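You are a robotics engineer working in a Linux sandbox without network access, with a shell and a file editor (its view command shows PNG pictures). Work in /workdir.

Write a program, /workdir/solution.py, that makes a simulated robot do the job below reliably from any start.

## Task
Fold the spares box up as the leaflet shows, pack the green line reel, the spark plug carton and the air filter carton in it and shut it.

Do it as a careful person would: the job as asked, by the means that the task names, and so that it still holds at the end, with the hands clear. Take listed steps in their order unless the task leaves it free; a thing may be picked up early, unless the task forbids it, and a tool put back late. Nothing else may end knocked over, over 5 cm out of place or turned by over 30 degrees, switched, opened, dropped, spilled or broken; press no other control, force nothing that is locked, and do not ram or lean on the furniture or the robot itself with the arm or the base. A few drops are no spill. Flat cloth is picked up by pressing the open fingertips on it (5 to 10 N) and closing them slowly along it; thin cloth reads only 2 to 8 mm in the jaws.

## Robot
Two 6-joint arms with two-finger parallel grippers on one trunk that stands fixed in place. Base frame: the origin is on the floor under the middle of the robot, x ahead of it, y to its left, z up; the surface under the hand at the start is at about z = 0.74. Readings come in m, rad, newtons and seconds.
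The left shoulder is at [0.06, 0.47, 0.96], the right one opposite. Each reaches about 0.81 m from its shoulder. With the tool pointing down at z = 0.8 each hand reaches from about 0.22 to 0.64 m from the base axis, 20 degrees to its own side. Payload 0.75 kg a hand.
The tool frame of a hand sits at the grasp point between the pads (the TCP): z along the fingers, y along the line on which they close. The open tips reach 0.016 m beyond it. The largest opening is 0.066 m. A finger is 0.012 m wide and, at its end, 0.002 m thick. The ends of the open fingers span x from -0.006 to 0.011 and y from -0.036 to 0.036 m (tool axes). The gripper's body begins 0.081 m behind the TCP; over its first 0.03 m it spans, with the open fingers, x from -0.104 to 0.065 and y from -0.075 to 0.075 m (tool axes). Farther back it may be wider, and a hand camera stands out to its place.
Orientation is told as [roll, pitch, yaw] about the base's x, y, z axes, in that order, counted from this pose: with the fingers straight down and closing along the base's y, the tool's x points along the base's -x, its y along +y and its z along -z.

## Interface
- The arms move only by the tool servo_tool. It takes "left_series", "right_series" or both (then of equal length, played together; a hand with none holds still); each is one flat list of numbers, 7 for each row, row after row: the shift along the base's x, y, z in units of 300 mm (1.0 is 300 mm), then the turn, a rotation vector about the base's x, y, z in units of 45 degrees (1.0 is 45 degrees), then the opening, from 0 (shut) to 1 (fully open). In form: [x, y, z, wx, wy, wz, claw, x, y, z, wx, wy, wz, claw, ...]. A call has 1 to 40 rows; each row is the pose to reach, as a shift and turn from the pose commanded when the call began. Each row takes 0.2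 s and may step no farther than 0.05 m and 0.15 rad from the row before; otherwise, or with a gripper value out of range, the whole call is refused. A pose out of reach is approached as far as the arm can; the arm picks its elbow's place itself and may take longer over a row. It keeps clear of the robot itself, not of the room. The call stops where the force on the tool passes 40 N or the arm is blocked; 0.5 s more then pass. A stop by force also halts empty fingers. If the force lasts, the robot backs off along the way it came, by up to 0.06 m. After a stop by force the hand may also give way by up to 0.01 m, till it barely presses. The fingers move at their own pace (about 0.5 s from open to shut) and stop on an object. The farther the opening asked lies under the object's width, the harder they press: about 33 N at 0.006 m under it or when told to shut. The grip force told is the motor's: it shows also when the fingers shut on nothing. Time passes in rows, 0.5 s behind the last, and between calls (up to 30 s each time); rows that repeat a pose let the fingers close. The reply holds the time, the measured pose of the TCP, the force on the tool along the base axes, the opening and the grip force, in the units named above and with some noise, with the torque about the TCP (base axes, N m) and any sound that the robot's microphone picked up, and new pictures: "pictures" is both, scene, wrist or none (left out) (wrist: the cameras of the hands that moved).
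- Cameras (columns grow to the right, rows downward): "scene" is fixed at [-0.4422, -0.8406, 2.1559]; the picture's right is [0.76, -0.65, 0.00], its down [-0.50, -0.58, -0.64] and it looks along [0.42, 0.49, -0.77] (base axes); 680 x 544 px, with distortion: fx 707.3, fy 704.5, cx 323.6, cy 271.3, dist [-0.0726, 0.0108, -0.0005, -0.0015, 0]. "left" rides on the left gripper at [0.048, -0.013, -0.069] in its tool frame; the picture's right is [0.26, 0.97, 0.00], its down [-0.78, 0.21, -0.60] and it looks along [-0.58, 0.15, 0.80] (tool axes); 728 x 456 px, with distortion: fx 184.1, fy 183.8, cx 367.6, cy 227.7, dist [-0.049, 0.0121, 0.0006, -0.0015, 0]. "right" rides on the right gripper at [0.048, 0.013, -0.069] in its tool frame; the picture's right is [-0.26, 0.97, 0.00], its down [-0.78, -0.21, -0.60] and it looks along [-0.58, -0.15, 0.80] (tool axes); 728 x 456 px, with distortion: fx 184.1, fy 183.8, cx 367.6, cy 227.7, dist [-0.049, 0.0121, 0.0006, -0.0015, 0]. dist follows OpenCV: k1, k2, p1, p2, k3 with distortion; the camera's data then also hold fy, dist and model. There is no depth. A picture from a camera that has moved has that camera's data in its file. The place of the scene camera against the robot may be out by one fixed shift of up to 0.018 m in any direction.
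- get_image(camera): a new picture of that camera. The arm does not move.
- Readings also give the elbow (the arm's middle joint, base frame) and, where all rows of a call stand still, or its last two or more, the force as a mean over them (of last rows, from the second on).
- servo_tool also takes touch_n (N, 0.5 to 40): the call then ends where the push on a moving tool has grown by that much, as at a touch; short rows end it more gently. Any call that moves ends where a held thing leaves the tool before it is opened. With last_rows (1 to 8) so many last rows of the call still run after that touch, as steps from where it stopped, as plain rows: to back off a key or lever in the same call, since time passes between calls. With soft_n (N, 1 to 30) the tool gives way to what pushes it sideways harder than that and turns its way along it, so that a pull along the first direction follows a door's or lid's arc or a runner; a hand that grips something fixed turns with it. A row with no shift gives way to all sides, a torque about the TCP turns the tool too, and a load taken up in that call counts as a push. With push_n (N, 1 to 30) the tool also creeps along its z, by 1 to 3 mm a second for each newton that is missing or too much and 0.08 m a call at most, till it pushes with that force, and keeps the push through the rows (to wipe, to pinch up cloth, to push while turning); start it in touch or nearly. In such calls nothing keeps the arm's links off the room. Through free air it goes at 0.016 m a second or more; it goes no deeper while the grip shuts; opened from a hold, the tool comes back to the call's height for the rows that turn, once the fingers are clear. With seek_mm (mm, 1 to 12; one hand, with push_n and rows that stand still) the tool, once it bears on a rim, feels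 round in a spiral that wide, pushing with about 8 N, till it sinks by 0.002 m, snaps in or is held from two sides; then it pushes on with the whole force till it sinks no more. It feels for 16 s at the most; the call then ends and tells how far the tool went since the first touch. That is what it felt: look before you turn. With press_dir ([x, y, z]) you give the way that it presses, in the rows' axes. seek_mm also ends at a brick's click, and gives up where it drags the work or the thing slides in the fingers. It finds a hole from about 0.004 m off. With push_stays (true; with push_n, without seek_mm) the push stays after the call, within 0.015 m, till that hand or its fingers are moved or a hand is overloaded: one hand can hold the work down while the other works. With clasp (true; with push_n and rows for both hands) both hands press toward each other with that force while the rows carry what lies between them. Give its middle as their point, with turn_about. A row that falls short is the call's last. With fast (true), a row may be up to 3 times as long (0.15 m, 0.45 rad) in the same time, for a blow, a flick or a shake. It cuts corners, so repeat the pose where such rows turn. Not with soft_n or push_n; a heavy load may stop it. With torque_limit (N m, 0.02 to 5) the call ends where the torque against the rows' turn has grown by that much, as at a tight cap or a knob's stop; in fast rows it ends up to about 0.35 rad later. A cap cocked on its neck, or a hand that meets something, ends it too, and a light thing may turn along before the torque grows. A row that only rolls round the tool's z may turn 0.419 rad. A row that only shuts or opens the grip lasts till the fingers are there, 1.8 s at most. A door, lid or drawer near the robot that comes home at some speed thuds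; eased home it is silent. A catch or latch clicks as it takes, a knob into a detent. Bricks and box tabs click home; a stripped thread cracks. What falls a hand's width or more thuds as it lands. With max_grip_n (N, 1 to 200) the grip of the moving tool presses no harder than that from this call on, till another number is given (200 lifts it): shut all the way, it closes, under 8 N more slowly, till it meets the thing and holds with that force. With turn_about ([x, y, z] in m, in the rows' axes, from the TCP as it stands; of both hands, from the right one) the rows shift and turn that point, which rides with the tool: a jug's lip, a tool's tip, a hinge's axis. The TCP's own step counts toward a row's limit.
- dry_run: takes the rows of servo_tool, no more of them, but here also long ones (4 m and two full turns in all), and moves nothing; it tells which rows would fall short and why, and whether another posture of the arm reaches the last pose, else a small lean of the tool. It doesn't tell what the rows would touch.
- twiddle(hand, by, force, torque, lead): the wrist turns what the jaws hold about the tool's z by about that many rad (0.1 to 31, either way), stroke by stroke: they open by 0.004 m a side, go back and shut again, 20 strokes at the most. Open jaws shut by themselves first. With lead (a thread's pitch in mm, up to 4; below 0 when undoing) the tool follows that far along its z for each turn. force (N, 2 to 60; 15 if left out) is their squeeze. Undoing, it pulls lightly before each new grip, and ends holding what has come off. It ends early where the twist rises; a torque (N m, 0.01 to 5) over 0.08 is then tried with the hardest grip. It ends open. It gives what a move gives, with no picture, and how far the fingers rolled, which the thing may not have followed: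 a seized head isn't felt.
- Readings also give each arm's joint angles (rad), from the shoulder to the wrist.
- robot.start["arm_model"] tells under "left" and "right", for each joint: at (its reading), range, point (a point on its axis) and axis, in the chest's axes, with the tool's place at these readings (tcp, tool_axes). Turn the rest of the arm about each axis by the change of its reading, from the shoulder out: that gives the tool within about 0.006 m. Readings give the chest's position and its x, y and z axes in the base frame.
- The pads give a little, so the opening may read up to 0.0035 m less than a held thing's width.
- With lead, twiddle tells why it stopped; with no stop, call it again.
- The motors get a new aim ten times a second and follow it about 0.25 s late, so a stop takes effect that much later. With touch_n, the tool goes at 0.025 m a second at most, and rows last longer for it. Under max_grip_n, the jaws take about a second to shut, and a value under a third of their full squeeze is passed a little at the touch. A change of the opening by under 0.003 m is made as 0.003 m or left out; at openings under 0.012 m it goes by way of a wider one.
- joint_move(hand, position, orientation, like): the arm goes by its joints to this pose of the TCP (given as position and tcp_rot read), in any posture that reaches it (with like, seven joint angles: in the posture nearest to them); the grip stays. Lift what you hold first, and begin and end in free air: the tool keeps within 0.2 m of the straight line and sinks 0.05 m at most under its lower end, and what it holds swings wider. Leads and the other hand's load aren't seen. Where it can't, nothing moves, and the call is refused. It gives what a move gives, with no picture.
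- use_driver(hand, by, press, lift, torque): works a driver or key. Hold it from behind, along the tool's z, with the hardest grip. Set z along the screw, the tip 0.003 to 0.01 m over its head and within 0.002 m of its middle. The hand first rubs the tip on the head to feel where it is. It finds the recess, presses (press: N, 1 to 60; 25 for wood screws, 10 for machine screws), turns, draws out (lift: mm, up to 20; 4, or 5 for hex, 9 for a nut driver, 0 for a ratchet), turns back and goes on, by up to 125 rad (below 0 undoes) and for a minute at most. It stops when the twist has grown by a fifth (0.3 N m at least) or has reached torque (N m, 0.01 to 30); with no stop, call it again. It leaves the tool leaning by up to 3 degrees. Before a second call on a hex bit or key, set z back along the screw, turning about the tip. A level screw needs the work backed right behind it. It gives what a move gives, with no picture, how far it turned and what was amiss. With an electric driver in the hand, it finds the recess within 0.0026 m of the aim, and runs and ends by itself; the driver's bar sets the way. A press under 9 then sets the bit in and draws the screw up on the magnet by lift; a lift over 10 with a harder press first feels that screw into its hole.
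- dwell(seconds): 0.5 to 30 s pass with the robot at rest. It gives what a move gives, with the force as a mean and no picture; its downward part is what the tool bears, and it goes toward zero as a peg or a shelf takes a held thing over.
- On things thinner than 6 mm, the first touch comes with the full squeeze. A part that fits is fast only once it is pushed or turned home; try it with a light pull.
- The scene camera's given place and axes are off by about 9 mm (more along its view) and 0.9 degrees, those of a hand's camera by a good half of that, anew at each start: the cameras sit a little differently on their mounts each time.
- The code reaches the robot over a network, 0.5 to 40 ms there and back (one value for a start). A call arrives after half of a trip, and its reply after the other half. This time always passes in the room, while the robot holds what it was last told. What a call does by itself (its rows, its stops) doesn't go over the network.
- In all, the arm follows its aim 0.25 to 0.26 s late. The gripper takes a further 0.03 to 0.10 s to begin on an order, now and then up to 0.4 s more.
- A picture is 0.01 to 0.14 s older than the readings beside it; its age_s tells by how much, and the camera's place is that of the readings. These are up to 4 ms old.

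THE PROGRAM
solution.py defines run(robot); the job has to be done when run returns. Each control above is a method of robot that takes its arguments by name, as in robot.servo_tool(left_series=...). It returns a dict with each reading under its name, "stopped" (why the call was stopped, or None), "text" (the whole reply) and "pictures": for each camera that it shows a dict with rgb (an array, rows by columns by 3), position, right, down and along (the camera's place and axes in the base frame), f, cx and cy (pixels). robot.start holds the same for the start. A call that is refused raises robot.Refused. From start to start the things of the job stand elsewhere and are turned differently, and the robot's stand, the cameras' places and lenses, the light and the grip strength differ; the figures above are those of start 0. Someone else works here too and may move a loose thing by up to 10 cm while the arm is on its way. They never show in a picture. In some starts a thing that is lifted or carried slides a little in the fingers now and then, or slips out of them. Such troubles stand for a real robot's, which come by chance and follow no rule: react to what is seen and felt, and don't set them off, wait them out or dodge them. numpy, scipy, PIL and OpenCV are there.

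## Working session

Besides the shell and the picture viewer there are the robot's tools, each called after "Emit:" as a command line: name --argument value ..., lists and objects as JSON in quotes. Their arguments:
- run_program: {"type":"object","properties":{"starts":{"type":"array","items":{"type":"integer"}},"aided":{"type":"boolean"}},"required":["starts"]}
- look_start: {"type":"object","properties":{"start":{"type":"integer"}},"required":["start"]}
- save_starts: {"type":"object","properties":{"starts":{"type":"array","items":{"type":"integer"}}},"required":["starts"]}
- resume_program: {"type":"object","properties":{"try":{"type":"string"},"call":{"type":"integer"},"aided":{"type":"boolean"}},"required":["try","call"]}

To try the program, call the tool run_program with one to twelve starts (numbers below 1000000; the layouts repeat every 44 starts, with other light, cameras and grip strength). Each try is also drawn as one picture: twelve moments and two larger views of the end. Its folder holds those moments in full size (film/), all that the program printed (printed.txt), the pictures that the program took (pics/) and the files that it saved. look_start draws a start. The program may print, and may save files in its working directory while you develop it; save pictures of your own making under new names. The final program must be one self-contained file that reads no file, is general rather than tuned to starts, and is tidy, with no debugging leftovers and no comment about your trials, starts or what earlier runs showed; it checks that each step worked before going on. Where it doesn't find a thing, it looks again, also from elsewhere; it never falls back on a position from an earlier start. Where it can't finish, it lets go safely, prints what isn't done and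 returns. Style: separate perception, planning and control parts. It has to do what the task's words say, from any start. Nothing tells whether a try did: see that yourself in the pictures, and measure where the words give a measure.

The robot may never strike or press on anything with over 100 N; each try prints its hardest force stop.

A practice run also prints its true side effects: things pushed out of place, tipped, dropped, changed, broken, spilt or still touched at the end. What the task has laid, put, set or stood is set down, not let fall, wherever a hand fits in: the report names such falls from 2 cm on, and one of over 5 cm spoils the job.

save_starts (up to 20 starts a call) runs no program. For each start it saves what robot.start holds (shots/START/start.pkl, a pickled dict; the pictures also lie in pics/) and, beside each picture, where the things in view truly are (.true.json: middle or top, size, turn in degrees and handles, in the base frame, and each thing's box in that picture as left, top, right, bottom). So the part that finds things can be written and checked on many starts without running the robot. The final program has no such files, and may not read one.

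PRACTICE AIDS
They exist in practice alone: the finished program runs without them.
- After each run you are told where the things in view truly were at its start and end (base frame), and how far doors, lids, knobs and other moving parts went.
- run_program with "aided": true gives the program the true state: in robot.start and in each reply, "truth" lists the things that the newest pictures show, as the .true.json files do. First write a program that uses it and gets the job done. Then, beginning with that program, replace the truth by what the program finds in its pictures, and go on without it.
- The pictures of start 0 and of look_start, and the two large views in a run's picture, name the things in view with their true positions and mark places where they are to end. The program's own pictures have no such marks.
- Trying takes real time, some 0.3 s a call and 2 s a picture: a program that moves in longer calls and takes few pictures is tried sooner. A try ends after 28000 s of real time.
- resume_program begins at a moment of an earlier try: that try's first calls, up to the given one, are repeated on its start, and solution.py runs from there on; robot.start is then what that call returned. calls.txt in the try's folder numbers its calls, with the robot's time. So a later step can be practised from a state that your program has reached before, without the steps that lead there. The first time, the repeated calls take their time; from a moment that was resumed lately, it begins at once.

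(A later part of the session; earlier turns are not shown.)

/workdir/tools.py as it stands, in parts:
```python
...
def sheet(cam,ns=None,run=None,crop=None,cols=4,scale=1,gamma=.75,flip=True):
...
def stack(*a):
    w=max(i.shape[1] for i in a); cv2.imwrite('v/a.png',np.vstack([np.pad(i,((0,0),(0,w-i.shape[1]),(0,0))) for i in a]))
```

```bash
cd /workdir; cat x/base2.py x/ops2.py
```

```text
import pickle
np.set_printoptions(precision=1,suppress=True,linewidth=200)
def rpy(r=0,p=0,y=0): return Rotation.from_euler('xyz',[r,p,y],degrees=True).as_matrix()@TOOL_DOWN
TIP=vec(.0042,0,.016)
class Rig:
    told={}; say=False; strict=True
    def __init__(s,robot,start=None,run=None):
        s.snaps={}
        s.r=robot; s.last=robot.start; s.n=0; s.log=[]; s.data=[]
        s0=robot.start if start is None else pickle.load(open('/workdir/shots/%d/start.pkl'%start,'rb'))
        s.s0=s0; s.arm={h:Arm(h,s0) for h in('left','right')}
        s.E={h:np.eye(4) for h in s.arm}; s.ang={}; s.mount={}; s.box=None
        for h,a in s.arm.items():
            v=View(s0['pictures'][h]); s.mount[h],q=fit_mount(v,inverse(a.pose)@v.pose,.066)
            if q<.8: print('mount',h,q)
        s.update()
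        if run:
            S=pickle.load(open('/workdir/runs/%s/snaps.pkl'%run,'rb')); t=min(S,key=lambda t:abs(t-robot.start['t'])); print('resumed',t,robot.start['t'])
            s.E,s.box,s.ang,s.tb,arms=pickle.loads(S[t]); s.told=dict(s.ang)
            for h in s.arm: s.arm[h].__dict__.update(arms[h])
            return
        r=robot.start if 'left_position' in robot.start else robot.dwell(seconds=.5)
        for h,a in s.arm.items():
            a.read(r); a.command,a.aim,a.opening=a.pose.copy(),a.q.copy(),min(a.width,.066)
        for h in s.arm:
            s.took(robot.joint_move(hand=h,position=r[h+'_position'],orientation=r[h+'_tcp_rot'],like=r[h+'_joint angles']))
        s.update()
    def __getstate__(s): return {k:v for k,v in s.__dict__.items() if k not in('r','log')}
    def update(s):
        for x in s.last.get('truth') or []:
            if x['name']=='spares box': s.box=frame(rot([0,0,np.radians(x['yaw']-180)]),[*x['centre'][:2],.7414]); s.tb=x
            if 'now' in x:
                n=x['name'][11:]; sg=1 if n.startswith('left') else -1 if n.startswith('right') else 0
                n={'front wall':'front','wall top':'top','inner wall':'inner','back wall':'back','lid flap':'flap','lid wing':'wing'}.get(n.split(' ',1)[1] if sg else n,n.split(' ',1)[1] if sg else n)
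                s.ang[(n,sg) if sg else n]=x['now']
        T={x['name'][11:]:x for x in s.last.get('truth') or []}
        if 'lid' in T and 'back wall' not in T:
            c=apply(inverse(s.box),T['lid']['centre']); s.ang['back']=float(min(range(-5,100),key=lambda b:np.linalg.norm(apply(panel_frames({'back':b,'lid':s.ang['lid']})['lid'],vec(0,-.183,0))-c)))
    def took(s,r):
        s.last=r; s.n+=1
        for a in s.arm.values(): a.read(r)
        if r.get('pictures'): s.log.append((s.n,r)); s.update()
        if 'heard' in r.get('text',''): print('   SOUND',s.n,r.get('heard'))
        return r
    def true(s,h): return s.arm[h].pose@s.E[h]
    def inbox(s,h): return inverse(s.box)@s.true(h)
    def P(s,p,R,w=0,finger=0):
        """pose (world) with finger tip at box point p (mm); R in box axes"""
        R=s.box[:3,:3]@R
        return frame(R,apply(s.box,vec(*p)*MM)-R@(TIP+vec(0,finger*w*MM/2,0))),w*MM
    def go(s,left=None,right=None,step=0.03,turn=0.11,pics='none',free=False,**kw):
        rows={}; s.snap()
        for h,way in(('left',left),('right',right)):
            if way is None: continue
            a=s.arm[h]; T=a.kin.forward(a.aim); w=a.opening; q=a.aim; Q=[];W=[]
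            for T2,w2 in way:
                T2=T if T2 is None else T2@inverse(s.E[h]); w2=w if w2 is None else w2
                d,r=gap(T,T2); n=max(1,int(np.ceil(d/step)),int(np.ceil(r/turn)))
                if r>.8:
                    q0=q; q1=a.kin.posture(T2,q)[0]; n=max(n,int(np.ceil((np.abs(q1-q0)[5]+.5*np.abs(q1-q0)[:5].max())/turn)))
                for i in range(1,n+1):
                    Ti=between(T,T2,i/n)
                    if r>.8: Ti[:3,:3]=a.kin.forward(q0+(q1-q0)*i/n)[:3,:3]
                    q,miss=a.kin.solve(Ti,q)
                    if miss>.005 and i==n: print('   IK miss',h,round(miss,3))
                    Q.append(q); W.append(w+(w2-w)*i/n)
                T,w=T2,w2
            rows[h]=a.rows(Q,W)
        n=max(len(r) for r in rows.values())
        for r in rows.values(): r+= [r[-1]]*(n-len(r))
        S=lambda h,i: arm_spheres(s.arm[h].kin,rows[h][i][2] if h in rows else s.arm[h].q,rows[h][i][1] if h in rows else s.arm[h].width)
        c=min(clearance(S('left',i),S('right',i)) for i in range(n))
        if c<.012: print('   NEAR',s.n+1,'%.0f'%(c*1000))
        for k in range(0,n,40):
            args={}
            for h,r in rows.items():
                C=s.arm[h].command
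                args[h+'_series']=[float(x) for T,w,_,_ in r[k:k+40] for x in(*((T[:3,3]-C[:3,3])/0.3),*(rotvec(T[:3,:3]@C[:3,:3].T)/(np.pi/4)),np.clip(w/FULL_OPENING,0,1))]
            before={h:s.arm[h].q.copy() for h in rows}
            s.took(s.r.servo_tool(pictures=pics if k+40>=n else 'none',**args,**kw))
            st=s.last['stopped']
            for l in s.last['text'].split('\n'):
                if 'out of reach' in l:
                    print('   REACH',s.n,l[l.find(':')+1:][:110])
                    if s.strict: s.save(); raise SystemExit
            for h,r in rows.items():
                a=s.arm[h]; r=r[k:k+40]; C=a.command
                if st:
                    i=min(len(r),int(st.split('row ')[1].split()[0].strip(':,')))-1
                    a.opening,a.heading=r[i][1],r[i][3]; a.aim=a.q.copy()
                    if 'measured one' in st: a.command=a.pose.copy()
                    else:
                        A0=r[i-1][0] if i else C; B=r[i][0]; d=B[:3,3]-A0[:3,3]
                        a.command=between(A0,B,(a.pose[:3,3]-A0[:3,3])@d/max(d@d,1e-9))
                else:
                    a.command,a.opening,a.aim,a.heading=r[-1]
                    if free: a.learn_sag(before[h])
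                    s.data.append((s.n,h,a.command.copy(),a.q.copy(),a.force.copy(),np.array(s.last[h+'_ft_torque']),a.heading.copy(),a.aim.copy()))
            if st:
                if 'as much as was asked' not in st: print('   STOP',s.n,st[:110])
                break
        return s.last
    def settle(s,h,T,w=None,pics='none',n=2):
        a=s.arm[h]; s.go(**{h:[(T,w)]},free=True)
        for i in range(n):
            d,r=gap(s.true(h),T)
            if d<.0008 and r<.008: break
            a.rebase(); s.go(**{h:[(T,w)]},free=True)
    def pic(s,c):
        r=s.r.get_image(camera=c); s.n+=1; s.log.append((s.n,r)); l=s.last; s.last=r; s.update(); s.last=l; return r['pictures'][c]
    def calib(s,h):
        v=View(s.pic(h)); a=s.arm[h]; mount=s.mount[h]
        def E(x): return s.E[h]@frame(rot(x[3:]*.04),x[:3]*.008)
        f=fit_box(v,lambda x:(inverse(a.pose@E(x)@mount)@s.box,s.ang),6)
        if not f or f['support']<25: print('   no calib',s.n); return
        s.E[h]=E(f['x']); s.say and print(s.n,'calib',h,s.E[h][:3,3]*1000,np.degrees(rotvec(s.E[h][:3,:3])),f['support'],'%.2f'%f['rms'])
    def show(s,h,tag=''):
        a=s.arm[h]; T=s.inbox(h); t=[apply(T,TIP+vec(0,f*a.width/2,0))*1000 for f in(1,-1)]
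        print(s.n,tag,h[0],'tips',t[0],t[1] if a.width>.002 else '','err',s.box[:3,:3].T@(a.pose-a.kin.forward(a.aim))[:3,3]*1000,'F',s.box[:3,:3].T@a.force)
    def angles(s,tag=''):
        print('  ',s.n,tag,'box',s.tb['centre'],s.tb['yaw'],s.tb['tilt'],' '.join('%s=%.0f'%(k if isinstance(k,str) else k[0]+'+-'[k[1]<0],v) for k,v in s.ang.items() if abs(v)>1.6 and abs(v-s.told.get(k,0))>.9)); s.told=dict(s.ang)
    def snap(s): s.snaps[s.last.get('t')]=pickle.dumps((s.E,s.box,s.ang,s.tb,{h:{k:v for k,v in a.__dict__.items() if k!='kin'} for h,a in s.arm.items()}))
    def save(s,name=None):
        s.snap(); pickle.dump(s.snaps,open('snaps.pkl','wb'))
        pickle.dump(s.log,open('log.pkl','wb')); pickle.dump(s.data,open('data.pkl','wb'))
def lean(az,th,yaw=0):
    a=np.radians(az); return rot(vec(-np.sin(a),np.cos(a),0)*np.radians(th))@rpy(0,0,yaw)
def tilt(R,d,t): return rot(vec(-d[1],d[0],0)*np.radians(t))@R
def sync(g,h):
    a=g.arm[h]; a.aim=a.q.copy(); C=a.kin.forward(a.q+a.sag+a.SLACK*a.heading)
    g.took(g.r.joint_move(hand=h,position=list(C[:3,3]),orientation=list(Rotation.from_matrix(C[:3,:3]@TOOL_DOWN).as_euler('xyz')),like=g.last[h+'_joint angles'])); a.command=C; a.aim=a.q.copy()
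def release(g,h,dz=.07,w=None):
    a=g.arm[h]; w=a.opening if w is None else w; n=int(np.ceil(dz/.025))
    g.took(g.r.servo_tool(**{h+'_series':[x for i in range(1,n+1) for x in(0,0,dz*i/n/.3,0,0,0,w/.066)]},pictures='none')); q=a.q; a.opening=w
    up=np.linalg.solve(a.kin.jacobian(q)[1],vec(0,0,1,0,0,0)); a.heading=np.sign(up); sync(g,h)
STIFF=vec(90,330,230,50,120,10)
def give(g,h,F):
    a=g.arm[h]; J=a.kin.jacobian(a.q)[1]; Jt=J[:3]+np.cross(J[3:].T,a.pose[:3,:3]@TIP).T
    return Jt@((Jt.T@vec(*F))/STIFF)
def toward(g,h,p,extra=0,yaw=None,least=0,flip=False):
    """box-axes rotation leaning toward the shoulder as much as reach needs"""
    s=vec(.06,.47 if h=='left' else -.47)-apply(g.box,vec(*p,0)*MM)[:2]; r=np.linalg.norm(s)
    az=np.degrees(np.arctan2(*(g.box[:2,:2].T@s)[::-1])); th=max(least,np.degrees(np.arcsin(max(0,r-.585)/.223)))+extra
    return lean(az,th,az-180*(not flip) if yaw is None else yaw)
def anchor(g,h,p,R,w=50,N=22,cal=True,z=1.35,side=(0,0)):
    g.go(**{h:[g.P((*p,80),R,w)]},free=True)
    if cal: g.calib(h)
    g.go(**{h:[g.P((*p,z+10),R,w)]},free=True); g.go(**{h:[g.P((*p,z-2),R,w)]},step=.005); F=g.box[:3,:3]@vec(*side,-N); d=unit(give(g,h,F))
    g.go(**{h:[g.P((*p,z-2),R,w)]*4},push_n=float(min(30,F@d)),push_stays=True,press_dir=list(d)); g.show(h,'anchor')
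def drag(g,target,pl=(0,95),pr=(0,-150)):
    b0=g.box; Rl=toward(g,'left',pl,least=15); Rr=toward(g,'right',pr,least=10,yaw=0); H={'left':(pl,Rl),'right':(pr,Rr)}; off={}
    g.go(**{h:[g.P((*p,70),R,0)] for h,(p,R) in H.items()},free=True)
    for h in H: g.calib(h)
    g.go(**{h:[g.P((*p,10),R,0)] for h,(p,R) in H.items()},free=True)
    def at(h,b):
        p,R=H[h]; T=g.P((*p,1.35),R,0)[0]; T[:3,3]+=apply(b,vec(*p,0)*MM)-apply(g.box,vec(*p,0)*MM)+give(g,h,(0,0,-9)); return T,0
    g.go(**{h:[at(h,b0)] for h in H},step=.005); [g.show(h) for h in H]
    g.go(**{h:[at(h,between(b0,target,s)) for s in np.linspace(0,1,9)[1:]] for h in H},pics='wrist'); aim=target
    for i in range(3):
        d,r=gap(g.box,target); g.angles()
        if d<.005 and r<.03: break
        aim=target@inverse(g.box)@aim; g.go(**{h:[at(h,aim)] for h in H},pics='wrist',step=.008)
    for h in H: release(g,h)

def fold(g,h,name,hinge,d,L,R0,R1=None,shift=(0,0),F=13,peaks=(175,),w=66,w1=30,tries=4,hold=0,lift_only=False):
    hinge,d,shift=vec(*hinge),vec(*d),vec(*shift); f=-1 if (R0[:2,1]@d)>0 else 1; R1=R0 if R1 is None else R1; r=L-9
    def P(x,z,F=0,N=0,s=0):
        T,ww=g.P((*(hinge+shift*s-d*x),z),between(frame(R0),frame(R1),s)[:3,:3],w+(w1-w)*s,f); T[:3,3]+=give(g,h,g.box[:3,:3]@vec(*d*F,-N)); return T,ww
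    g.go(**{h:[P(L,60)]},free=True)
    for k in range(tries):
        g.calib(h); a0=np.radians(max(0,g.ang[name])); c,z0=L*np.cos(a0)+1.35*np.sin(a0),L*np.sin(a0); print('   before %.0f'%g.ang[name])
        g.settle(h,*P(c+5,8+z0))
        if z0>6:
            if lift_only: return
            break
        g.go(**{h:[P(c+4,-4.5)]},step=.004); zt=max(-4.,apply(g.inbox(h),TIP+vec(0,f*w*MM/2,0))[2]*1000); Fk=F+3*k
        g.go(**{h:[P(c-2,zt-1,3)]*3+[P(c-4,zt,Fk,4)]*3},step=.008); x=(apply(g.inbox(h),TIP+vec(0,f*w*MM/2,0))[:2]*1000-hinge)@-d; print('   zt %.1f x-c %.1f'%(zt,x-c),g.arm[h].force)
        g.go(**{h:[P(L*np.cos(a)-4,L*np.sin(a)-z0+zt,Fk) for a in np.arange(a0+.07,.95,.07)]},step=.008)
        g.go(**{h:[P(L+4,L*.75+3),P(L+4,55)]},step=.015,free=False)
    else: g.save(); raise SystemExit
    low=max(z0-12,0); way=[P(c+5,low),P(c,low,2)]
    way+=[P(L*np.cos(a),min(r,L*np.sin(a)-z0+low),5) for a in np.arange(a0,1.5,.14)]+[P(1.35,r,4)]
    g.go(**{h:way},step=.008); last=90
    for peak in peaks:
        g.go(**{h:[P(r*np.cos(a)+1.35*np.sin(a),r*np.sin(a)-1.35*np.cos(a),5*np.sin(a),-6*np.cos(a),min(1,(np.degrees(a)-90)/40)) for a in np.radians(np.arange(peak,last,-10)[::-1])]},step=.008,pics='wrist'); g.show(h,'p%d'%peak); g.angles(); last=peak
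    for k in range(int(np.ceil(hold/30))): g.r.dwell(seconds=min(30,hold))
    g.go(**{h:[P(-r*.8,r*.6,s=1),P(-r*.4,r,s=1),P(-r*.2,L+10,s=1),P(-r*.2,80,s=1)]},pics='wrist'); g.angles('set')

def stance(g,h,p,least=15,t=0,d=(1,0),yaw=None):
    """closing along box x, leaning to own side as much as reach needs"""
    sg=1 if h=='left' else -1
    for th in range(least,50,2):
        R=tilt(tilt(rpy(0,0,90*sg if yaw is None else yaw),(0,sg),th),d,t); w=apply(g.box,vec(*p,0)*MM-R[:,2]*.223)
        if np.hypot(w[0]-.06,w[1]-.47*sg)<.585: break
    return R
def item(g,name):
    return [x for n,r in [(0,g.s0)]+[(0,g.r.start)]+g.log for x in r.get('truth') or [] if x['name']==name][-1]
def W(p,R,w): return frame(R,vec(*p)-R@TIP),w*MM
def carry(g,name,to,yaw_to,z_to=.74,lean_to=0,over=.05):
    h='left'; t=item(g,name); x,y,_=t['centre']; size=t['size'][1]*1000; yaw=-90 if 'reel' in name else (t['yaw']+170)%180-170
    R=rpy(0,0,yaw); g.go(left=[W((x,y,.83),R,66)],free=True); g.calib(h); t=item(g,name); x,y,_=t['centre']
    g.settle(h,*W((x,y,.775),R,66)); g.go(left=[W((x,y,.747),R,66)],step=.008)
    g.arm[h].opening=0; g.go(left=[(None,0)]*6,max_grip_n=7); w=g.arm[h].width*1000; z=apply(g.true(h),TIP)[2]-.74
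    R2=tilt(rpy(0,0,yaw_to),(0,1),lean_to)
    g.go(left=[W((x,y,.74+z+over),R,0),W((*to,.74+z+over),R2,0)],free=True); g.settle(h,*W((*to,z_to+z+.012),R2,0)); g.go(left=[W((*to,z_to+z-.002),R2,0)],step=.005)
    g.arm[h].opening=(w+14)*MM; g.go(left=[(None,min(.066,(w+14)*MM))]*3+[W((*to,.83),R2,min(66,w+14))],max_grip_n=200,pics='wrist'); t=item(g,name); print('  ',name,'w %.1f z %.1f'%(w,z*1000),t['centre'],t['yaw'],t['tilt'])
def away(g,h): 
    sg=1 if h=='left' else -1; g.go(**{h:[W((.36,.17*sg,.85),tilt(rpy(0,0,90*sg),(0,sg),15),66)]})
def job(g,name,hinge,d,L,spot,peak,shift=(0,0),t=-12,least=8,h='right',R=None,**kw):
    o='left' if h=='right' else 'right'; d=vec(*d); e=vec(*hinge)-d*L
    R=stance(g,h,e+d*33,least,t,d) if R is None else R
    away(g,o); g.go(**{h:[g.P((*(e+d*20),85),R,66)]},free=True)
    anchor(g,o,spot,stance(g,o,spot,18),w=60,N=26,side=-5*d)
    fold(g,h,name,hinge,d,L,R,shift=shift,peaks=(peak,),hold=5,**kw); release(g,o)
def trial(g,h,name,hinge,d,L,R0,F,N=3,stages=(10,20,35),w=66):
    hinge,d=vec(*hinge),vec(*d); f=-1 if (R0[:2,1]@d)>0 else 1
    def P(x,z,F=0,N=0):
        T,ww=g.P((*(hinge-d*x),z),R0,w,f); T[:3,3]+=give(g,h,g.box[:3,:3]@vec(*d*F,-N)); return T,ww
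    def look(tag):
        b=g.box; E=g.E[h]; g.calib(h); g.show(h,'%s a=%.1f lid %.1f'%(tag,g.ang[name],g.ang['lid'])); g.E[h]=E; g.box=b
    g.go(**{h:[P(L,60)]},free=True); g.calib(h); a0=np.radians(max(0,g.ang[name])); c,z0=L*np.cos(a0)+1.35*np.sin(a0),L*np.sin(a0)
    g.settle(h,*P(c+4,8+z0)); g.go(**{h:[P(c+4,-1.3,0,N)]},step=.004); look('down'); print(give(g,h,vec(*d*F,0))*1000,give(g,h,(0,0,-N))*1000)
    g.go(**{h:[P(c,-1.3,2,N)]},step=.008); look('touch'); g.go(**{h:[P(c,-1.3,F,N)]},step=.008); look('in'); last=np.degrees(a0)
    for top in stages:
        if top<last+2: continue
        g.go(**{h:[P(L*np.cos(a),L*np.sin(a)-z0-1.3,F) for a in np.radians(np.arange(top,last,-4)[::-1])]}); last=top; look('a%d'%top)
        if g.ang[name]<top-14: break
    g.go(**{h:[P(L+8,L*np.sin(np.radians(last))+5)]},step=.015); g.go(**{h:[P(L+8,60)]},pics='wrist'); g.angles('set')


def ear(g,h,end,s,peaks,r=33,hold=4,high=25,side=84):
    """end=+1 front, -1 back"""
    name=('front ear' if end>0 else 'back ear',s); a=g.arm[h]; turn=s*end; az=-50 if h=='left' else 50
    yaw=min((-270,-90,90,270),key=lambda y:abs(y+turn*75-az)); R0=rot(vec(0,s*np.pi/2,0))@rpy(0,0,yaw)
    def P(e,w=0,up=0,side=side):
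        F=panel_frames({('side',s):side,name:e})[name]; p=apply(F,vec(s*(81.5+high),end*(68.3+r),0)*MM)*1000
        for b in sorted(range(-30,31,1),key=abs):
            T,ww=g.P(p+UP*up,F[:3,:3]@R0@rot(vec(0,np.radians(b),0)),w); c=T[:3,3]-.207*T[:3,2]
            if np.hypot(c[0]-.06,c[1]-(.47 if h=='left' else -.47))<.57: break
        return T,ww
    g.go(**{h:[P(0,40,55)]},free=True); g.calib(h); e0=g.ang[name]; g.settle(h,*P(e0,30,0,g.ang['side',s])); a.opening=0
    g.go(**{h:[(None,0)]*3},max_grip_n=200); last=e0
    for peak in peaks:
        b=g.box; g.go(**{h:[P(e) for e in np.arange(peak,last,-7)[::-1]]},turn=.14,pics='wrist'); g.show(h); g.angles('e%d w %.1f'%(peak,a.width*1000)); last=peak
    g.r.dwell(seconds=hold); g.go(**{h:[P(e) for e in np.arange(peak,85,-7)]+[P(85,25)]*3+[P(85,25,55)]},turn=.14,pics='wrist'); g.angles('set')

def lift_front(g,h,F=13,top=1.15):
    d=vec(0,-1); R=tilt(rpy(0,0,0),d,-12); f=-1 if (R[:2,1]@d)>0 else 1; w=66
    def P(v,z,F=0,N=0):
        T,ww=g.P((0,v,z),R,w,f); T[:3,3]+=give(g,h,g.box[:3,:3]@vec(*d*F,-N)); return T,ww
    g.go(**{h:[P(165,60)]},free=True); L=45
    for k in range(4):
        g.calib(h); _,c,z0=apply(panel_frames(g.ang)['inner'],vec(0,.165,0))*1000; a0=np.arcsin(np.clip(z0/L,0,1)); g.angles('edge %.1f %.1f'%(c,z0))
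        if z0>7: return c,z0
        g.settle(h,*P(c+5,8+z0))
        g.go(**{h:[P(c+4,-4.5)]},step=.004); zt=max(-4.,apply(g.inbox(h),TIP+vec(0,f*w*MM/2,0))[2]*1000); Fk=F+3*k
        g.go(**{h:[P(c-2,zt-1,3)]*3+[P(c-4,zt,Fk,4)]*3},step=.008); g.show(h,'pre')
        g.go(**{h:[P(120+L*np.cos(a)-4,L*np.sin(a)-z0+zt,Fk) for a in np.arange(a0+.07,top,.07)]},step=.008,pics='wrist'); g.angles('top')
        g.go(**{h:[P(169,L*.85+3),P(169,60)]},step=.015)
    g.save(); raise SystemExit
def roll(g,h,c,z0):
    def P(v,z,lean,w=0): return g.P((0,v,z),tilt(rpy(0,0,0),(0,1),lean),w,-1)
    g.go(**{h:[P(c+10,50,30)]},free=True); low=max(0,z0-12); g.settle(h,*P(c+6,low+1,30))
    way=[P(c-8,low+1,30)]+[P(71.6+r*np.cos(a),r*np.sin(a),30-12*a/1.57) for a,r in zip(np.linspace(.15,1.57,10),np.linspace(78,72,10))]
    g.go(**{h:way},step=.01,pics='wrist'); g.show(h); g.angles('up')
    def Q(phi,r,lean,out):
        v,z=68+r*np.cos(np.radians(phi)),45+r*np.sin(np.radians(phi)); return P(v,z,lean,max(0,(out-v)/np.cos(np.radians(lean))))
    for way in([Q(100,28,18,0),Q(115,30,18,70),Q(130,31,18,78),Q(145,32,18,82)],[Q(160,33,18,83),Q(175,33,17,83),Q(190,33,15,81)],[Q(205,33,12,79),Q(220,33,8,77),Q(235,33,4,76)],[Q(248,33,0,75),Q(256,33,0,74)]):
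        g.go(**{h:way},step=.006,pics='wrist'); g.show(h); g.angles()
    g.arm[h].opening=0; g.go(**{h:[(None,0)]*6},max_grip_n=20,pics='wrist'); g.show(h); g.angles('squeezed')
    g.go(**{h:[(None,.03)]*3+[g.P((0,68,80),rpy(0,0,0),30)]},max_grip_n=200,pics='wrist'); g.angles('set')


def roll2(g,h,first,u=40,lx=15):
    def R(lean): return tilt(tilt(rpy(0,0,0),(1,0),lx),(0,1),lean)
    def P(v,z,lean,out=0,F=0):
        T,w=g.P((u,v,z),R(lean),np.clip((out-v)/np.cos(np.radians(lean)),0,64),-1); T[:3,3]+=give(g,h,(0,0,-F)); return T,w
    if not first: g.go(**{h:[P(105,85,30,150)]},free=True); g.calib(h)
    g.go(**{h:[P(92,58,30,140),P(68,60,30,120),P(57,58,30,109),P(48,55,30,82),P(43,48,30,77),P(41,40,30,75,2),P(44,32,28,74,3),P(51,25,25,74,4)]},step=.006,pics='wrist'); g.show(h); g.angles()
    def O(lean,F,z=16,w=9):
        T,w=g.P((u,73,z),R(lean),w,1); T[:3,3]+=give(g,h,(0,0,-F)); return T,0
    g.arm[h].opening=0
    g.go(**{h:[O(25,5,w=18)]*2+[O(15,8,w=13),O(5,10),O(0,8)]},pics='wrist',turn=.05); g.show(h); g.angles('w %.1f'%(g.arm[h].width*1000))
def ridge(g,h,u=-55,Fs=(10,18,26,32,38)):
    R=tilt(stance(g,h,(u,66),15),(-1,0),8)
    g.go(**{h:[g.P((u,60,85),R,50)]},free=True); g.calib(h); g.settle(h,*g.P((u,66,55),R,0))
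    for F in Fs:
        T,w=g.P((u,66,47),R,0); T[:3,3]+=give(g,h,g.box[:3,:3]@vec(0,-.1*F,-F)); g.go(**{h:[(T,w)]*4},step=.006,pics='wrist'); g.show(h); g.angles('F%d'%F)
        if g.last['stopped']: break
def ridge_anchor(g,h='left',side=-6,N=18):
    R=tilt(rpy(0,0,90),(0,1),38); anchor(g,h,(0,68),R,w=50,N=N,z=48,side=(0,side))
def lid_flick(g,h='right',F=8,top=55):
    d=vec(0,1); R=tilt(rpy(0,0,0),d,-20); f=-1 if (R[:2,1]@d)>0 else 1; w=66; L=134.3
    def P(x,z,F=0,N=0):
        T,ww=g.P((0,-116.5-x,z),R,w,f); T[:3,3]+=give(g,h,g.box[:3,:3]@vec(*d*F,-N)); return T,ww
    g.go(**{h:[P(L+5,65)]},free=True); g.calib(h); g.settle(h,*P(L+6,8))
    g.go(**{h:[P(L+5,-4.5)]},step=.004); zt=max(-4.,apply(g.inbox(h),TIP+vec(0,f*w*MM/2,0))[2]*1000)
    g.go(**{h:[P(L-2,zt-1,3)]*3+[P(L-4,zt,F,4)]*3},step=.008); g.show(h,'pre')
    g.go(**{h:[P(L*np.cos(a)-4,L*np.sin(a)+zt,F*(1-.5*a)) for a in np.radians(np.arange(4,top+1,4))]},step=.012,pics='wrist'); g.angles('top'); g.r.dwell(seconds=2)
    g.go(**{h:[P(L*np.cos(a)+3,L*np.sin(a)-4) for a in np.radians([top-10,top-20,top-30])]+[P(L+10,50),P(L+25,90)]},step=.02,pics='wrist'); g.angles('set')
def lid_point(g,back,lid,s,lean,off=0,F=(0,0),h='right'):
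    p=apply(panel_frames({'back':back,'lid':lid})['lid'],vec(0,-116.5-s,-1.35-off)*MM)*1000
    T,w=g.P(p,tilt(rpy(0,0,0),(0,-1),lean),0); T[:3,3]+=give(g,h,g.box[:3,:3]@vec(0,F[0],-F[1])); return T,w
def lid_sweep(g,h='right'):
    b,l=g.ang['back'],g.ang['lid']; P=lambda *a,**k: lid_point(g,*a,**k)
    g.go(**{h:[P(b,l,160,35,-20),P(b,l,155,35,20)]},free=True); g.calib(h); way=[P(b,l,122,35,18)]
    for k in np.linspace(0,1,8)[1:]: way.append(P(b+(50-b)*k,l+(40-l)*k,122-8*k,35-5*k,max(0,18-30*k)))
    g.go(**{h:way},step=.015,pics='wrist'); g.show(h); g.angles()
    for b,l,s,lean in((70,43,110,25),(85,48,108,20),(90,60,108,18)):
        g.go(**{h:[P(b,l,s,lean,F=(1,1))]},step=.012,pics='wrist'); g.show(h); g.angles()
def back_up(g,h='right'):
    P=lambda *a,**k: lid_point(g,*a,**k)
    def B(b,r,lean,F=0,Fr=0):
        a=np.radians(b); T,w=g.P(apply(panel_frames({'back':b})['back'],vec(0,-71.6-r,-2.5)*MM)*1000,tilt(rpy(0,0,0),(0,-1),lean),0)
        T[:3,3]+=give(g,h,g.box[:3,:3]@vec(0,F*np.sin(a)+Fr*np.cos(a),F*np.cos(a)-Fr*np.sin(a))); return T,w
    b,l=g.ang['back'],g.ang['lid']; g.go(**{h:[P(b,l,160,35,-20),P(b,l,155,45,20)]},free=True)
    g.go(right=[P(0,22,120,45,14),P(0,35,115,45,6),P(0,50,110,45),P(8,58,100,48)],step=.015,pics='wrist'); g.show(h); g.angles()
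    g.go(right=[P(12,63,60,48),P(12,66,25,48)],step=.012,pics='wrist'); g.show(h); g.angles()
    g.go(right=[P(14,66,3,48),B(14,43,48,0,3)],step=.006,pics='wrist'); g.show(h); g.angles()
    for bs in((22,30,38,46),(54,62,70),(78,86,92)):
        g.go(right=[B(b,41,48-max(0,b-40)*.25,1+b/20,4*(1-b/90)) for b in bs],step=.008,pics='wrist'); g.show(h); g.angles()
    g.r.dwell(seconds=4); g.go(right=[B(b,38,40) for b in(80,65,50,40)]+[(g.P((0,-140,45),tilt(rpy(0,0,0),(0,-1),40),0))],step=.012,pics='wrist'); g.angles('set')
```

```bash
cd /workdir; cat src/percep.py; for f in x/e14.py x/e15.py x/e16.py x/e17.py tools.py lib.py t13.py; do echo "## $f"; cat $f; done; tail -5 runs/057_start8/calls.txt | cut -c1-200; ls runs/057_start8 runs/057_start8/pics | tail -40
```

```text
class View:
    """One picture, undistorted, with colour cues."""

    def __init__(self, picture):
        self.K = np.array([[picture['f'], 0, picture['cx']], [0, picture['fy'], picture['cy']], [0, 0, 1.]])
        axes = np.array([picture['right'], picture['down'], picture['along']], float).T
        u, _, vt = np.linalg.svd(axes)
        self.pose = frame(u @ vt, picture['position'])
        self.rgb = cv2.undistort(np.ascontiguousarray(picture['rgb']), self.K, np.array(picture['dist'], float))
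        self.size = self.rgb.shape[:2]
        self.colour = cv2.GaussianBlur(self.rgb.astype(np.float32), (0, 0), 0.7)

    def project(self, points):
        depth = np.maximum(points[..., 2:], 1e-3)
        return points[..., :2] / depth * self.K[[0, 1], [0, 1]] + self.K[:2, 2]

    def ray(self, pixels):
        xy = (np.asarray(pixels, float) - self.K[:2, 2]) / self.K[[0, 1], [0, 1]]
        return np.concatenate([xy, np.ones_like(xy[..., :1])], -1)

    def sample(self, pixels, image=None):
        pixels = np.asarray(pixels, np.float32)
        return cv2.remap(self.colour if image is None else image, pixels[..., 0], pixels[..., 1], cv2.INTER_LINEAR)

    def inside(self, pixels, margin=0):
        return np.all((pixels >= margin) & (pixels < vec(*self.size[::-1]) - 1 - margin), -1)


def warmth(colour):
    """Above 0 on card, below 0 on the green table."""
    return (colour[..., 0] - colour[..., 1]) / (colour[..., 1] + 25)


def outline_samples(spacing=4.):
    """Points along every panel's outline (flat, m) with the outline's direction and panel index."""
    points, along, owner = [], [], []
    for index, (_, _, _, outline) in enumerate(PANELS.values()):
        corners = np.array(outline, float)
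        for a, b in zip(corners, np.roll(corners, -1, 0)):
            count = int(np.linalg.norm(b - a) / spacing)
            for k in range(count):
                points.append([*(a + (b - a) * (k + .5) / count), 0])
                along.append([*unit(b - a), 0])
                owner.append(index)
    return np.array(points) * MM, np.array(along), np.array(owner)


OUTLINE = outline_samples()


def fill(mask, view, polygon, value=1):
    """Draws a polygon given in camera coordinates, clipped in front of the lens."""
    near, kept = 0.012, []
    for a, b in zip(polygon, np.roll(polygon, -1, 0)):
        if a[2] >= near:
            kept.append(a)
        if (a[2] >= near) != (b[2] >= near):
            kept.append(a + (b - a) * (near - a[2]) / (b[2] - a[2]))
    if len(kept) > 2:
        cv2.fillPoly(mask, [np.round(view.project(np.array(kept)) * 8).astype(np.int32)], value, shift=3)


def card_mask(view, box_in_camera, angles):
    mask = np.zeros(view.size, np.uint8)
    for name, place in panel_frames(angles).items():
        outline = np.array(PANELS[name][3], float)
        for height in (-CARD / 2, 0, CARD / 2):
            fill(mask, view, apply(box_in_camera @ place, np.c_[outline, np.full(len(outline), height)] * MM))
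    return mask


def place_points(box_in_camera, angles, points, owner):
    frames = np.array([box_in_camera @ f for f in panel_frames(angles).values()])[owner]
    return np.einsum('nij,nj->ni', frames[:, :3, :3], points) + frames[:, :3, 3]


def silhouette(view, box_in_camera, angles):
    """Model points on the card's outer contour, with their pixels and outward image normals."""
    points, along, owner = OUTLINE
    mid = place_points(box_in_camera, angles, points, owner)
    pixels = view.project(mid)
    tangent = view.project(place_points(box_in_camera, angles, points + along * 1e-4, owner)) - pixels
    normal = tangent[:, ::-1] * (1, -1) / (np.linalg.norm(tangent, axis=1, keepdims=True) + 1e-9)
    inward = np.c_[-along[:, 1], along[:, 0], along[:, 2]]
    body = view.project(place_points(box_in_camera, angles, points + inward * 1e-3, owner)) - pixels
    normal *= -np.sign(np.sum(body * normal, 1, keepdims=True))
    lift = view.project(place_points(box_in_camera, angles, points + UP * CARD * MM / 2, owner)) - pixels
    face = np.sign(np.sum(lift * normal, 1, keepdims=True))
    points, pixels = points + face * UP * CARD * MM / 2, pixels + face * lift
    keep = view.inside(pixels, 5) & (mid[:, 2] > 0.02)
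    if keep.any():
        mask = card_mask(view, box_in_camera, angles).astype(np.float32)
        keep &= view.sample(pixels[:, None] + normal[:, None] * vec(2.5, 4)[:, None], mask).max(1) < 0.3
    return points[keep], owner[keep], pixels[keep], normal[keep]


def find_card_edges(view, pixels, normal, reach):
    """Offset along each normal of the nearest card-to-table border, and whether one was found."""
    steps = np.arange(-reach - 4, reach + 4.1, 0.5)
    colour = view.sample(pixels[:, None] + normal[:, None] * steps[:, None])
    warm, light = warmth(colour), colour[..., 1]
    red = colour[..., 0] - colour[..., 1]
    inner, outer = slice(2, -14), slice(14, -2)
    good = ((warm[:, inner] > -0.005) & (warm[:, outer] < -0.06) & (light[:, inner] > 45) & (light[:, outer] > 35)
            & (colour[:, inner, 0] > 1.12 * colour[:, inner, 2]))
    middle = (red[:, inner] + red[:, outer]) / 2
    before, after = red[:, 8:-8] - middle, red[:, 9:-7] - middle
    good &= (before >= 0) & (after < 0)
    offset = steps[8:-8] + 0.5 * before / np.maximum(before - after, 1e-3)
    best = np.argmin(np.where(good, np.abs(offset), 1e3), 1)
    rows = np.arange(len(best))
    return offset[rows, best], good[rows, best]


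def robust_step(residual, jacobian, scale, prior_residual):
    """One reweighted Gauss-Newton step; parameters are in units of their prior spread."""
    weight = np.ones(len(residual))
    for _ in range(6):
        normal = (jacobian.T * weight) @ jacobian / scale ** 2 + np.eye(jacobian.shape[1])
        step = np.linalg.solve(normal, (jacobian.T * weight) @ residual / scale ** 2 - prior_residual)
        weight = 1 / (1 + ((residual - jacobian @ step) / (0.6 * scale)) ** 2) ** 1.5
    return step, np.linalg.inv(normal)


def fit_box(view, model, count, reaches=(24, 16, 10, 6, 4, 3, 2)):
    """Fits model(parameters) -> (box in camera, crease angles) to the card's contour in the picture."""
    x = np.zeros(count)
    for reach in reaches:
        box, angles = model(x)
        points, owner, pixels, normal = silhouette(view, box, angles)
        if len(points) < 8:
            return None
        offset, found = find_card_edges(view, pixels, normal, reach)
        points, owner, pixels, normal, offset = (a[found] for a in (points, owner, pixels, normal, offset))
        if len(points) < 8:
            return None
        start = view.project(place_points(box, angles, points, owner))
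        jacobian = np.stack([np.sum((view.project(place_points(*model(x + d), points, owner)) - start) * normal, 1)
                             for d in np.eye(count) * 1e-3], 1) / 1e-3
        step, spread = robust_step(offset, jacobian, max(1., reach / 3), x)
        x = x + step
    misfit = np.abs(offset - jacobian @ step)
    return dict(x=x, spread=spread, support=int((misfit < 1).sum()), rms=float(np.sqrt(np.mean(misfit ** 2))),
                pixels=pixels + normal * offset[:, None], owner=owner[misfit < 1])


# The fingers' outlines as the hand's camera sees them, in mm (tool x, outward from the pad, tool z):
# first the finger on the camera's side, then the other one.
FINGER_OUTLINES = np.array([[(15.4, 8.7, -10), (9.5, 0, 15.4), (-0.9, -0.1, 15.4), (-7.2, 1.4, -10)],
                            [(14.9, 8.3, -10), (9.3, -0.6, 15.4), (-0.9, -0.5, 15.4), (-8.2, 0.7, -10)]])


def finger_samples(camera_side, width):
    """Points along both outlines (tool frame), their directions, and which finger they are on."""
    points, along = [], []
    for side, outline in zip((camera_side, -camera_side), FINGER_OUTLINES):
        corners = (outline * MM + (0, width / 2, 0)) * (1, side, 1)
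        for a, b, shares in zip(corners, corners[1:], (np.linspace(0, .9, 10), np.linspace(.2, .8, 6),
                                                       np.linspace(.1, 1, 10))):
            points += [a + (b - a) * share for share in shares]
            along += [unit(b - a)] * len(shares)
    return np.array(points), np.array(along), np.repeat([0, 1], len(points) // 2)


def find_finger_edges(view, pixels, normal, reach):
    steps = np.arange(-reach - 3, reach + 3.1, 0.5)
    light = view.sample(pixels[:, None] + normal[:, None] * steps[:, None]).max(-1)
    inner, outer = light[:, :-12], light[:, 12:]
    before, after = light[:, 6:-6] - (inner + outer) / 2, light[:, 7:-5] - (inner + outer) / 2
    good = (inner < 75) & (outer > 1.5 * inner + 20) & (before <= 0) & (after > 0)
    offset = steps[6:-6] + 0.5 * before / np.minimum(before - after, -1e-3)
    best = np.argmin(np.where(good, np.abs(offset), 1e3), 1)
    rows = np.arange(len(best))
    return offset[rows, best], good[rows, best]


def fit_mount(view, mount, width):
    """Corrects the camera's place on the tool by where the open fingers show; also gives the share that fits."""
    points, along, finger = finger_samples(np.sign(mount[1, 3]), width)

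    def moved(x):
        return frame(mount[:3, :3] @ rot(x[3:] * 0.01), mount[:3, 3] + x[:3] * 4 * MM)

    def seen(x, points):
        return view.project(apply(inverse(moved(x)), points))

    x = np.zeros(6)
    for reach in (24, 16, 10, 6, 3, 2, 2):
        pixels = seen(x, points)
        tangent = seen(x, points + along * 1e-4) - pixels
        normal = tangent[:, ::-1] * (1, -1) / np.linalg.norm(tangent, axis=1, keepdims=True)
        middle = np.array([pixels[finger == k].mean(0) for k in (0, 1)])[finger]
        normal *= np.sign(np.sum((pixels - middle) * normal, 1, keepdims=True))
        offset, found = find_finger_edges(view, pixels, normal, reach)
        jacobian = np.stack([np.sum((seen(x + d, points) - pixels) * normal, 1) for d in np.eye(6) * 1e-3], 1) / 1e-3
        step, _ = robust_step(offset[found], jacobian[found], max(0.7, reach / 3), x)
        x = x + step
    return moved(x), np.mean(found & (np.abs(offset - jacobian @ step) < 0.7))
## x/e14.py
def run(robot):
    g=Rig(robot,8)
    g.go(left=[W((.42,.1,.86),rpy(0,0,-90),66)],pics='wrist'); g.calib('left'); carry(g,'air filter carton',(.42,.29),-90)
    drag(g,frame(np.eye(3),(.38,.0,.7414)))
    job(g,('wing',1),(77,-175),(-1,0),38,(-30,-145),175,shift=(0,-35))
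    job(g,('wing',-1),(-77,-175),(1,0),38,(10,-145),175,shift=(0,-35),t=-8)
    job(g,'flap',(0,-249.5),(0,1),36.8,(0,-135),180,R=tilt(rpy(0,0,0),(0,1),-20))
    job(g,('side',1),(81.5,-50),(-1,0),45.5,(-50,-25),152,shift=(0,-5),least=12)
    job(g,('side',-1),(-81.5,-10),(1,0),45.5,(30,15),152,shift=(0,-45),t=-8,least=15)
    g.pic('scene'); g.save()
## x/e15.py
def run(robot):
    g=Rig(robot,8); g.pic('left'); release(g,'right'); g.told=dict(g.ang)
    away(g,'left'); anchor(g,'right',(0,-45),stance(g,'right',(0,-45),25),w=60,N=20)
    for s in(1,-1): ear(g,'left',1,s,(70,150))
    g.pic('scene'); g.save()
## x/e16.py
def run(robot):
    g=Rig(robot,8); g.pic('left'); release(g,'right'); g.told=dict(g.ang); h='left'
    anchor(g,'right',(0,-50),stance(g,'right',(0,-50),28),w=60,N=20,side=(0,0))
    roll2(g,'left',False); g.go(left=[(None,0)]*2,max_grip_n=10); release(g,'right',.09)
    ridge(g,'right'); release(g,'right',.04); g.pic('left'); g.angles('off')
    g.go(left=[(None,.03)]*3,max_grip_n=200); release(g,'left'); g.pic('left'); g.angles('set')
    g.save()
## x/e17.py
def run(robot):
  g=Rig(robot,8,'053_start8'); h='right'
  try:
    for s in(1,-1):
        away(g,'right'); anchor(g,'left',(-25*s,13),stance(g,'left',(0,15),25),w=40,N=20); ear(g,'right',-1,s,(168,),r=42,high=30,side=89); release(g,'left')
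    ridge_anchor(g); lid_flick(g); back_up(g); g.pic('scene')
  finally: g.save()
## tools.py
import cv2, numpy as np, json, glob, pickle
def grid(ims, cols, scale=1.0):
    h=max(i.shape[0] for i in ims); w=max(i.shape[1] for i in ims)
    rows=(len(ims)+cols-1)//cols
    out=np.zeros((rows*h,cols*w,3),np.uint8)
    for k,i in enumerate(ims):
        if i.ndim==2: i=cv2.cvtColor(i,cv2.COLOR_GRAY2BGR)
        out[(k//cols)*h:(k//cols)*h+i.shape[0],(k%cols)*w:(k%cols)*w+i.shape[1]]=i
    if scale!=1: out=cv2.resize(out,None,fx=scale,fy=scale,interpolation=cv2.INTER_AREA if scale<1 else cv2.INTER_CUBIC)
    return out
def project(cam,P):
    P=np.asarray(P,float); Rm=np.array([cam['right'],cam['down'],cam['along']],float)
    q=(P-np.array(cam['position']))@Rm.T
    x=q[...,0]/q[...,2]; y=q[...,1]/q[...,2]; k1,k2,p1,p2,k3=cam['dist']; r=x*x+y*y
    s=1+k1*r+k2*r*r+k3*r**3
    return np.stack([cam['f']*(x*s+2*p1*x*y+p2*(r+2*x*x))+cam['cx'],cam['fy']*(y*s+p1*(r+2*y*y)+2*p2*x*y)+cam['cy']],-1)
def truth(i):
    th={}
    for c in ['scene','left','right']:
        for t in json.load(open(f'shots/{i}/pics/000_{c}.true.json'))['things']: th[t['name']]=t
    return th
def start(i): return pickle.load(open(f'shots/{i}/start.pkl','rb'))
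def lastrun(k=-1): return sorted(glob.glob('runs/*'))[k]
def sheet(cam,ns=None,run=None,crop=None,cols=4,scale=1,gamma=.75,flip=True):
    L=pickle.load(open((run or lastrun())+'/log.pkl','rb')); ims=[]
    for n,r in L:
        if cam in r['pictures'] and (ns is None or n in ns):
            im=r['pictures'][cam]['rgb'][...,::-1]
            if cam!='scene' and flip: im=im[::-1,::-1]
            if crop: im=im[crop[1]:crop[3],crop[0]:crop[2]]
            im=cv2.resize((255*(im/255.)**gamma).astype(np.uint8),None,fx=scale,fy=scale,interpolation=cv2.INTER_CUBIC if scale>1 else cv2.INTER_AREA)
            cv2.putText(im,str(n),(4,18),0,.6,(0,0,255),2); ims.append(im)
    return grid(ims,min(cols,len(ims)))
def stack(*a):
    w=max(i.shape[1] for i in a); cv2.imwrite('v/a.png',np.vstack([np.pad(i,((0,0),(0,w-i.shape[1]),(0,0))) for i in a]))
## lib.py
import sys
for f in ['src/geom.py','src/percep.py','src/kin.py','src/arm.py','src/body.py','x/base2.py','x/ops2.py']: exec(open('/workdir/'+f).read())
## t13.py
exec(open('lib.py').read())
import tools
s0=tools.start(8); A={h:Arm(h,s0) for h in('left','right')}
box=frame(rot(UP*np.radians(0)),(.375,.02,.7414))
def Q(h,p,R,w):
    R=box[:3,:3]@R; T=frame(R,apply(box,vec(*p)*MM)-R@TIP); q,m=A[h].kin.posture(T,A[h].q); return arm_spheres(A[h].kin,q,w*MM),m,q
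def card_gap(S,ang,skip=()):
    S=S.copy(); S[:,:3]=apply(inverse(box),S[:,:3]); best=(9,None)
    for n,F in panel_frames(ang).items():
        if n in skip: continue
        P=apply(inverse(F),S[:,:3])/MM; o=np.array(PANELS[n][3],np.float32)
        d=np.array([max(0,-cv2.pointPolygonTest(o,(float(x),float(y)),True)) for x,y,z in P]); g=(np.hypot(d,P[:,2])-1.35-S[:,3]/MM).min()
        if g<best[0]*1000 : best=(g/1000,n)
    return round(best[0]*1000),best[1]
ang={'front':90,'top':90,'inner':90,'flap':101}
for s in(1,-1): ang.update({('side',s):90,('front ear',s):90,('wing',s):101})
if __name__=='__main__':
  for s in(1,-1):
    turn=-s; yaw=min((-270,-90,90,270),key=lambda y:abs(y+turn*75-50)); R0=rot(vec(0,s*np.pi/2,0))@rpy(0,0,yaw); Rs=[]
    for e in range(-10,151,10):
        F=panel_frames({('side',s):89,('back ear',s):e})['back ear',s]; Rs.append(Q('right',apply(F,vec(s*106.5,-101.3,0)*MM)*1000,F[:3,:3]@R0,2))
    print(s,yaw,max(r[1] for r in Rs),np.degrees([Rs[0][2][5],Rs[-1][2][5]]))
    for u in(0,-25*s,-40*s):
        out=[]
        for v,l in((15,18),(25,12),(15,25),(5,32)):
            L=Q('left',(u,v,1.35),tilt(rpy(0,0,90),(0,1),l),40)[0]; out.append('%4.0f %s'%(min(clearance(L,r[0]) for r in Rs)*1000,card_gap(L,ang,['base'])[0]))
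        print(u,*out)
442 585.2 s servo_tool
443 586.5 s servo_tool
444 591.1 s dwell
445 593.4 s servo_tool
446 593.4 s get_image
451_left.json
451_left.png
456_right.json
456_right.png
461_right.json
461_right.png
464_right.json
464_right.png
469_left.json
469_left.png
474_right.json
474_right.png
479_right.json
479_right.png
482_right.json
482_right.png
486_left.json
486_left.png
491_right.json
491_right.png
496_right.json
496_right.png
498_right.json
498_right.png
501_right.json
501_right.png
502_right.json
502_right.png
503_right.json
503_right.png
504_right.json
504_right.png
505_right.json
505_right.png
506_right.json
506_right.png
508_right.json
508_right.png
509_scene.json
509_scene.png
```

View /workdir/start0/pics/000_scene.png

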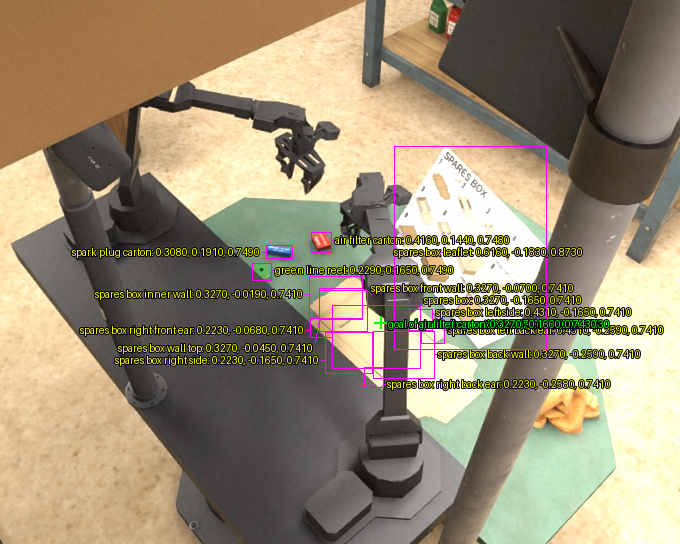

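```bash
cd /workdir; cat runs/057_start8/printed.txt | tail -32 | cut -c1-220; python3 -c "
from tools import *
stack(sheet('scene',run='runs/057_start8',scale=1.3),sheet('right',[505,506,508],run='runs/057_start8',cols=3,scale=.6))
import pickle
L=pickle.load(open('runs/057_start8/log.pkl','rb'))
for t in L[-1][1]['truth']: print({k:v for k,v in t.items() if k not in('box',)})
"
```

```text
resumed 487.1 487.1
6 anchor l tips [-40.5   6.7   5.2] [-1.5  7.1  6.2] err [ 3.7 -5.8  6.1] F [ 2.7 -2.6 16.1]
   NEAR 13 2
13  r tips [ 70.  -35.   31.2] [ 66.4 -35.8  31.3] err [-3.6 -4.5  1.2] F [ -8.8 -14.7   8.2]
   13 e168 w 3.6 box [0.375, 0.029, 0.741] 175.0 0 back ear+=160 side+=91 flap=101
   NEAR 14 11
   14 set box [0.376, 0.031, 0.742] 176.0 0 back ear+=94
22 anchor l tips [10.   5.8  7.5] [51.2  6.4  8.5] err [ 5.3 -6.6  8.2] F [ 0.4 -1.6 14.1]
   NEAR 29 3
29  r tips [-65.6 -35.2  29.2] [-62.9 -35.9  29.3] err [ 9.5 -7.  -1. ] F [4.5 2.2 3.2]
   29 e168 w 2.7 box [0.374, 0.036, 0.741] 178.0 0 back ear-=160
   NEAR 30 3
   30 set box [0.374, 0.036, 0.742] 178.0 0 back ear-=93
37 anchor l tips [-23.2  67.7  48.7] [27.  68.7 49.1] err [1.7 0.3 2.6] F [ 1.1  4.8 14.9]
43 pre r tips [   3.1 -186.2   26.4] [   2.3 -248.1    4. ] err [  8.5 -11.7   1.6] F [ -2.1 -11.3   3.1]
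   44 top box [0.368, 0.043, 0.741] 179.0 0 front=90 lid=53 flap=111
   45 set box [0.368, 0.043, 0.741] 179.0 0 lid=22 flap=102
47  r tips [   0.8 -159.6   96.5]  err [ 0.8 -1.7 -0.6] F [-2.5 -3.6  1. ]
   47  box [0.368, 0.043, 0.741] 179.0 0 back=10 lid=53
48  r tips [   6.3 -127.6   38. ]  err [ 7.  -4.6  4.5] F [-5.8 -9.5 10.5]
   48  box [0.369, 0.044, 0.741] 179.0 0 lid=70
49  r tips [   0.6 -112.2    7.4]  err [ 3.7 -2.2 -1.4] F [-2.2 -5.9  3.6]
   49  box [0.369, 0.044, 0.741] 179.0 0 back=6 lid=79
50  r tips [  -1.5 -108.3   21.1]  err [  4.  -12.5  -9.9] F [ -2.7 -12.   -2.2]
   50  box [0.37, 0.044, 0.741] 180.0 0 back=25 lid=62
51  r tips [ -2.4 -88.6  40.4]  err [ 6.5 -6.5 -1. ] F [-0.6 -5.8 -0.6]
   51  box [0.372, 0.046, 0.741] -178.0 0 back=65 lid=40
52  r tips [ -2.7 -72.8  40.1]  err [ 3.9 -9.5 -4.4] F [ -4.3 -11.    1.7]
   52  box [0.372, 0.046, 0.741] -178.0 0 back=91
   53 set box [0.372, 0.046, 0.741] -178.0 0 back=49Traceback (most recent call last):
  File "<string>", line 3, in <module>
    stack(sheet('scene',run='runs/057_start8',scale=1.3),sheet('right',[505,506,508],run='runs/057_start8',cols=3,scale=.6))
                                                         ~~~~~^^^^^^^^^^^^^^^^^^^^^^^^^^^^^^^^^^^^^^^^^^^^^^^^^^^^^^^^^^^^^
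  File "/workdir/tools.py", line 33, in sheet
    return grid(ims,min(cols,len(ims)))
  File "/workdir/tools.py", line 3, in grid
    h=max(i.shape[0] for i in ims); w=max(i.shape[1] for i in ims)
ValueError: max() iterable argument is empty
```

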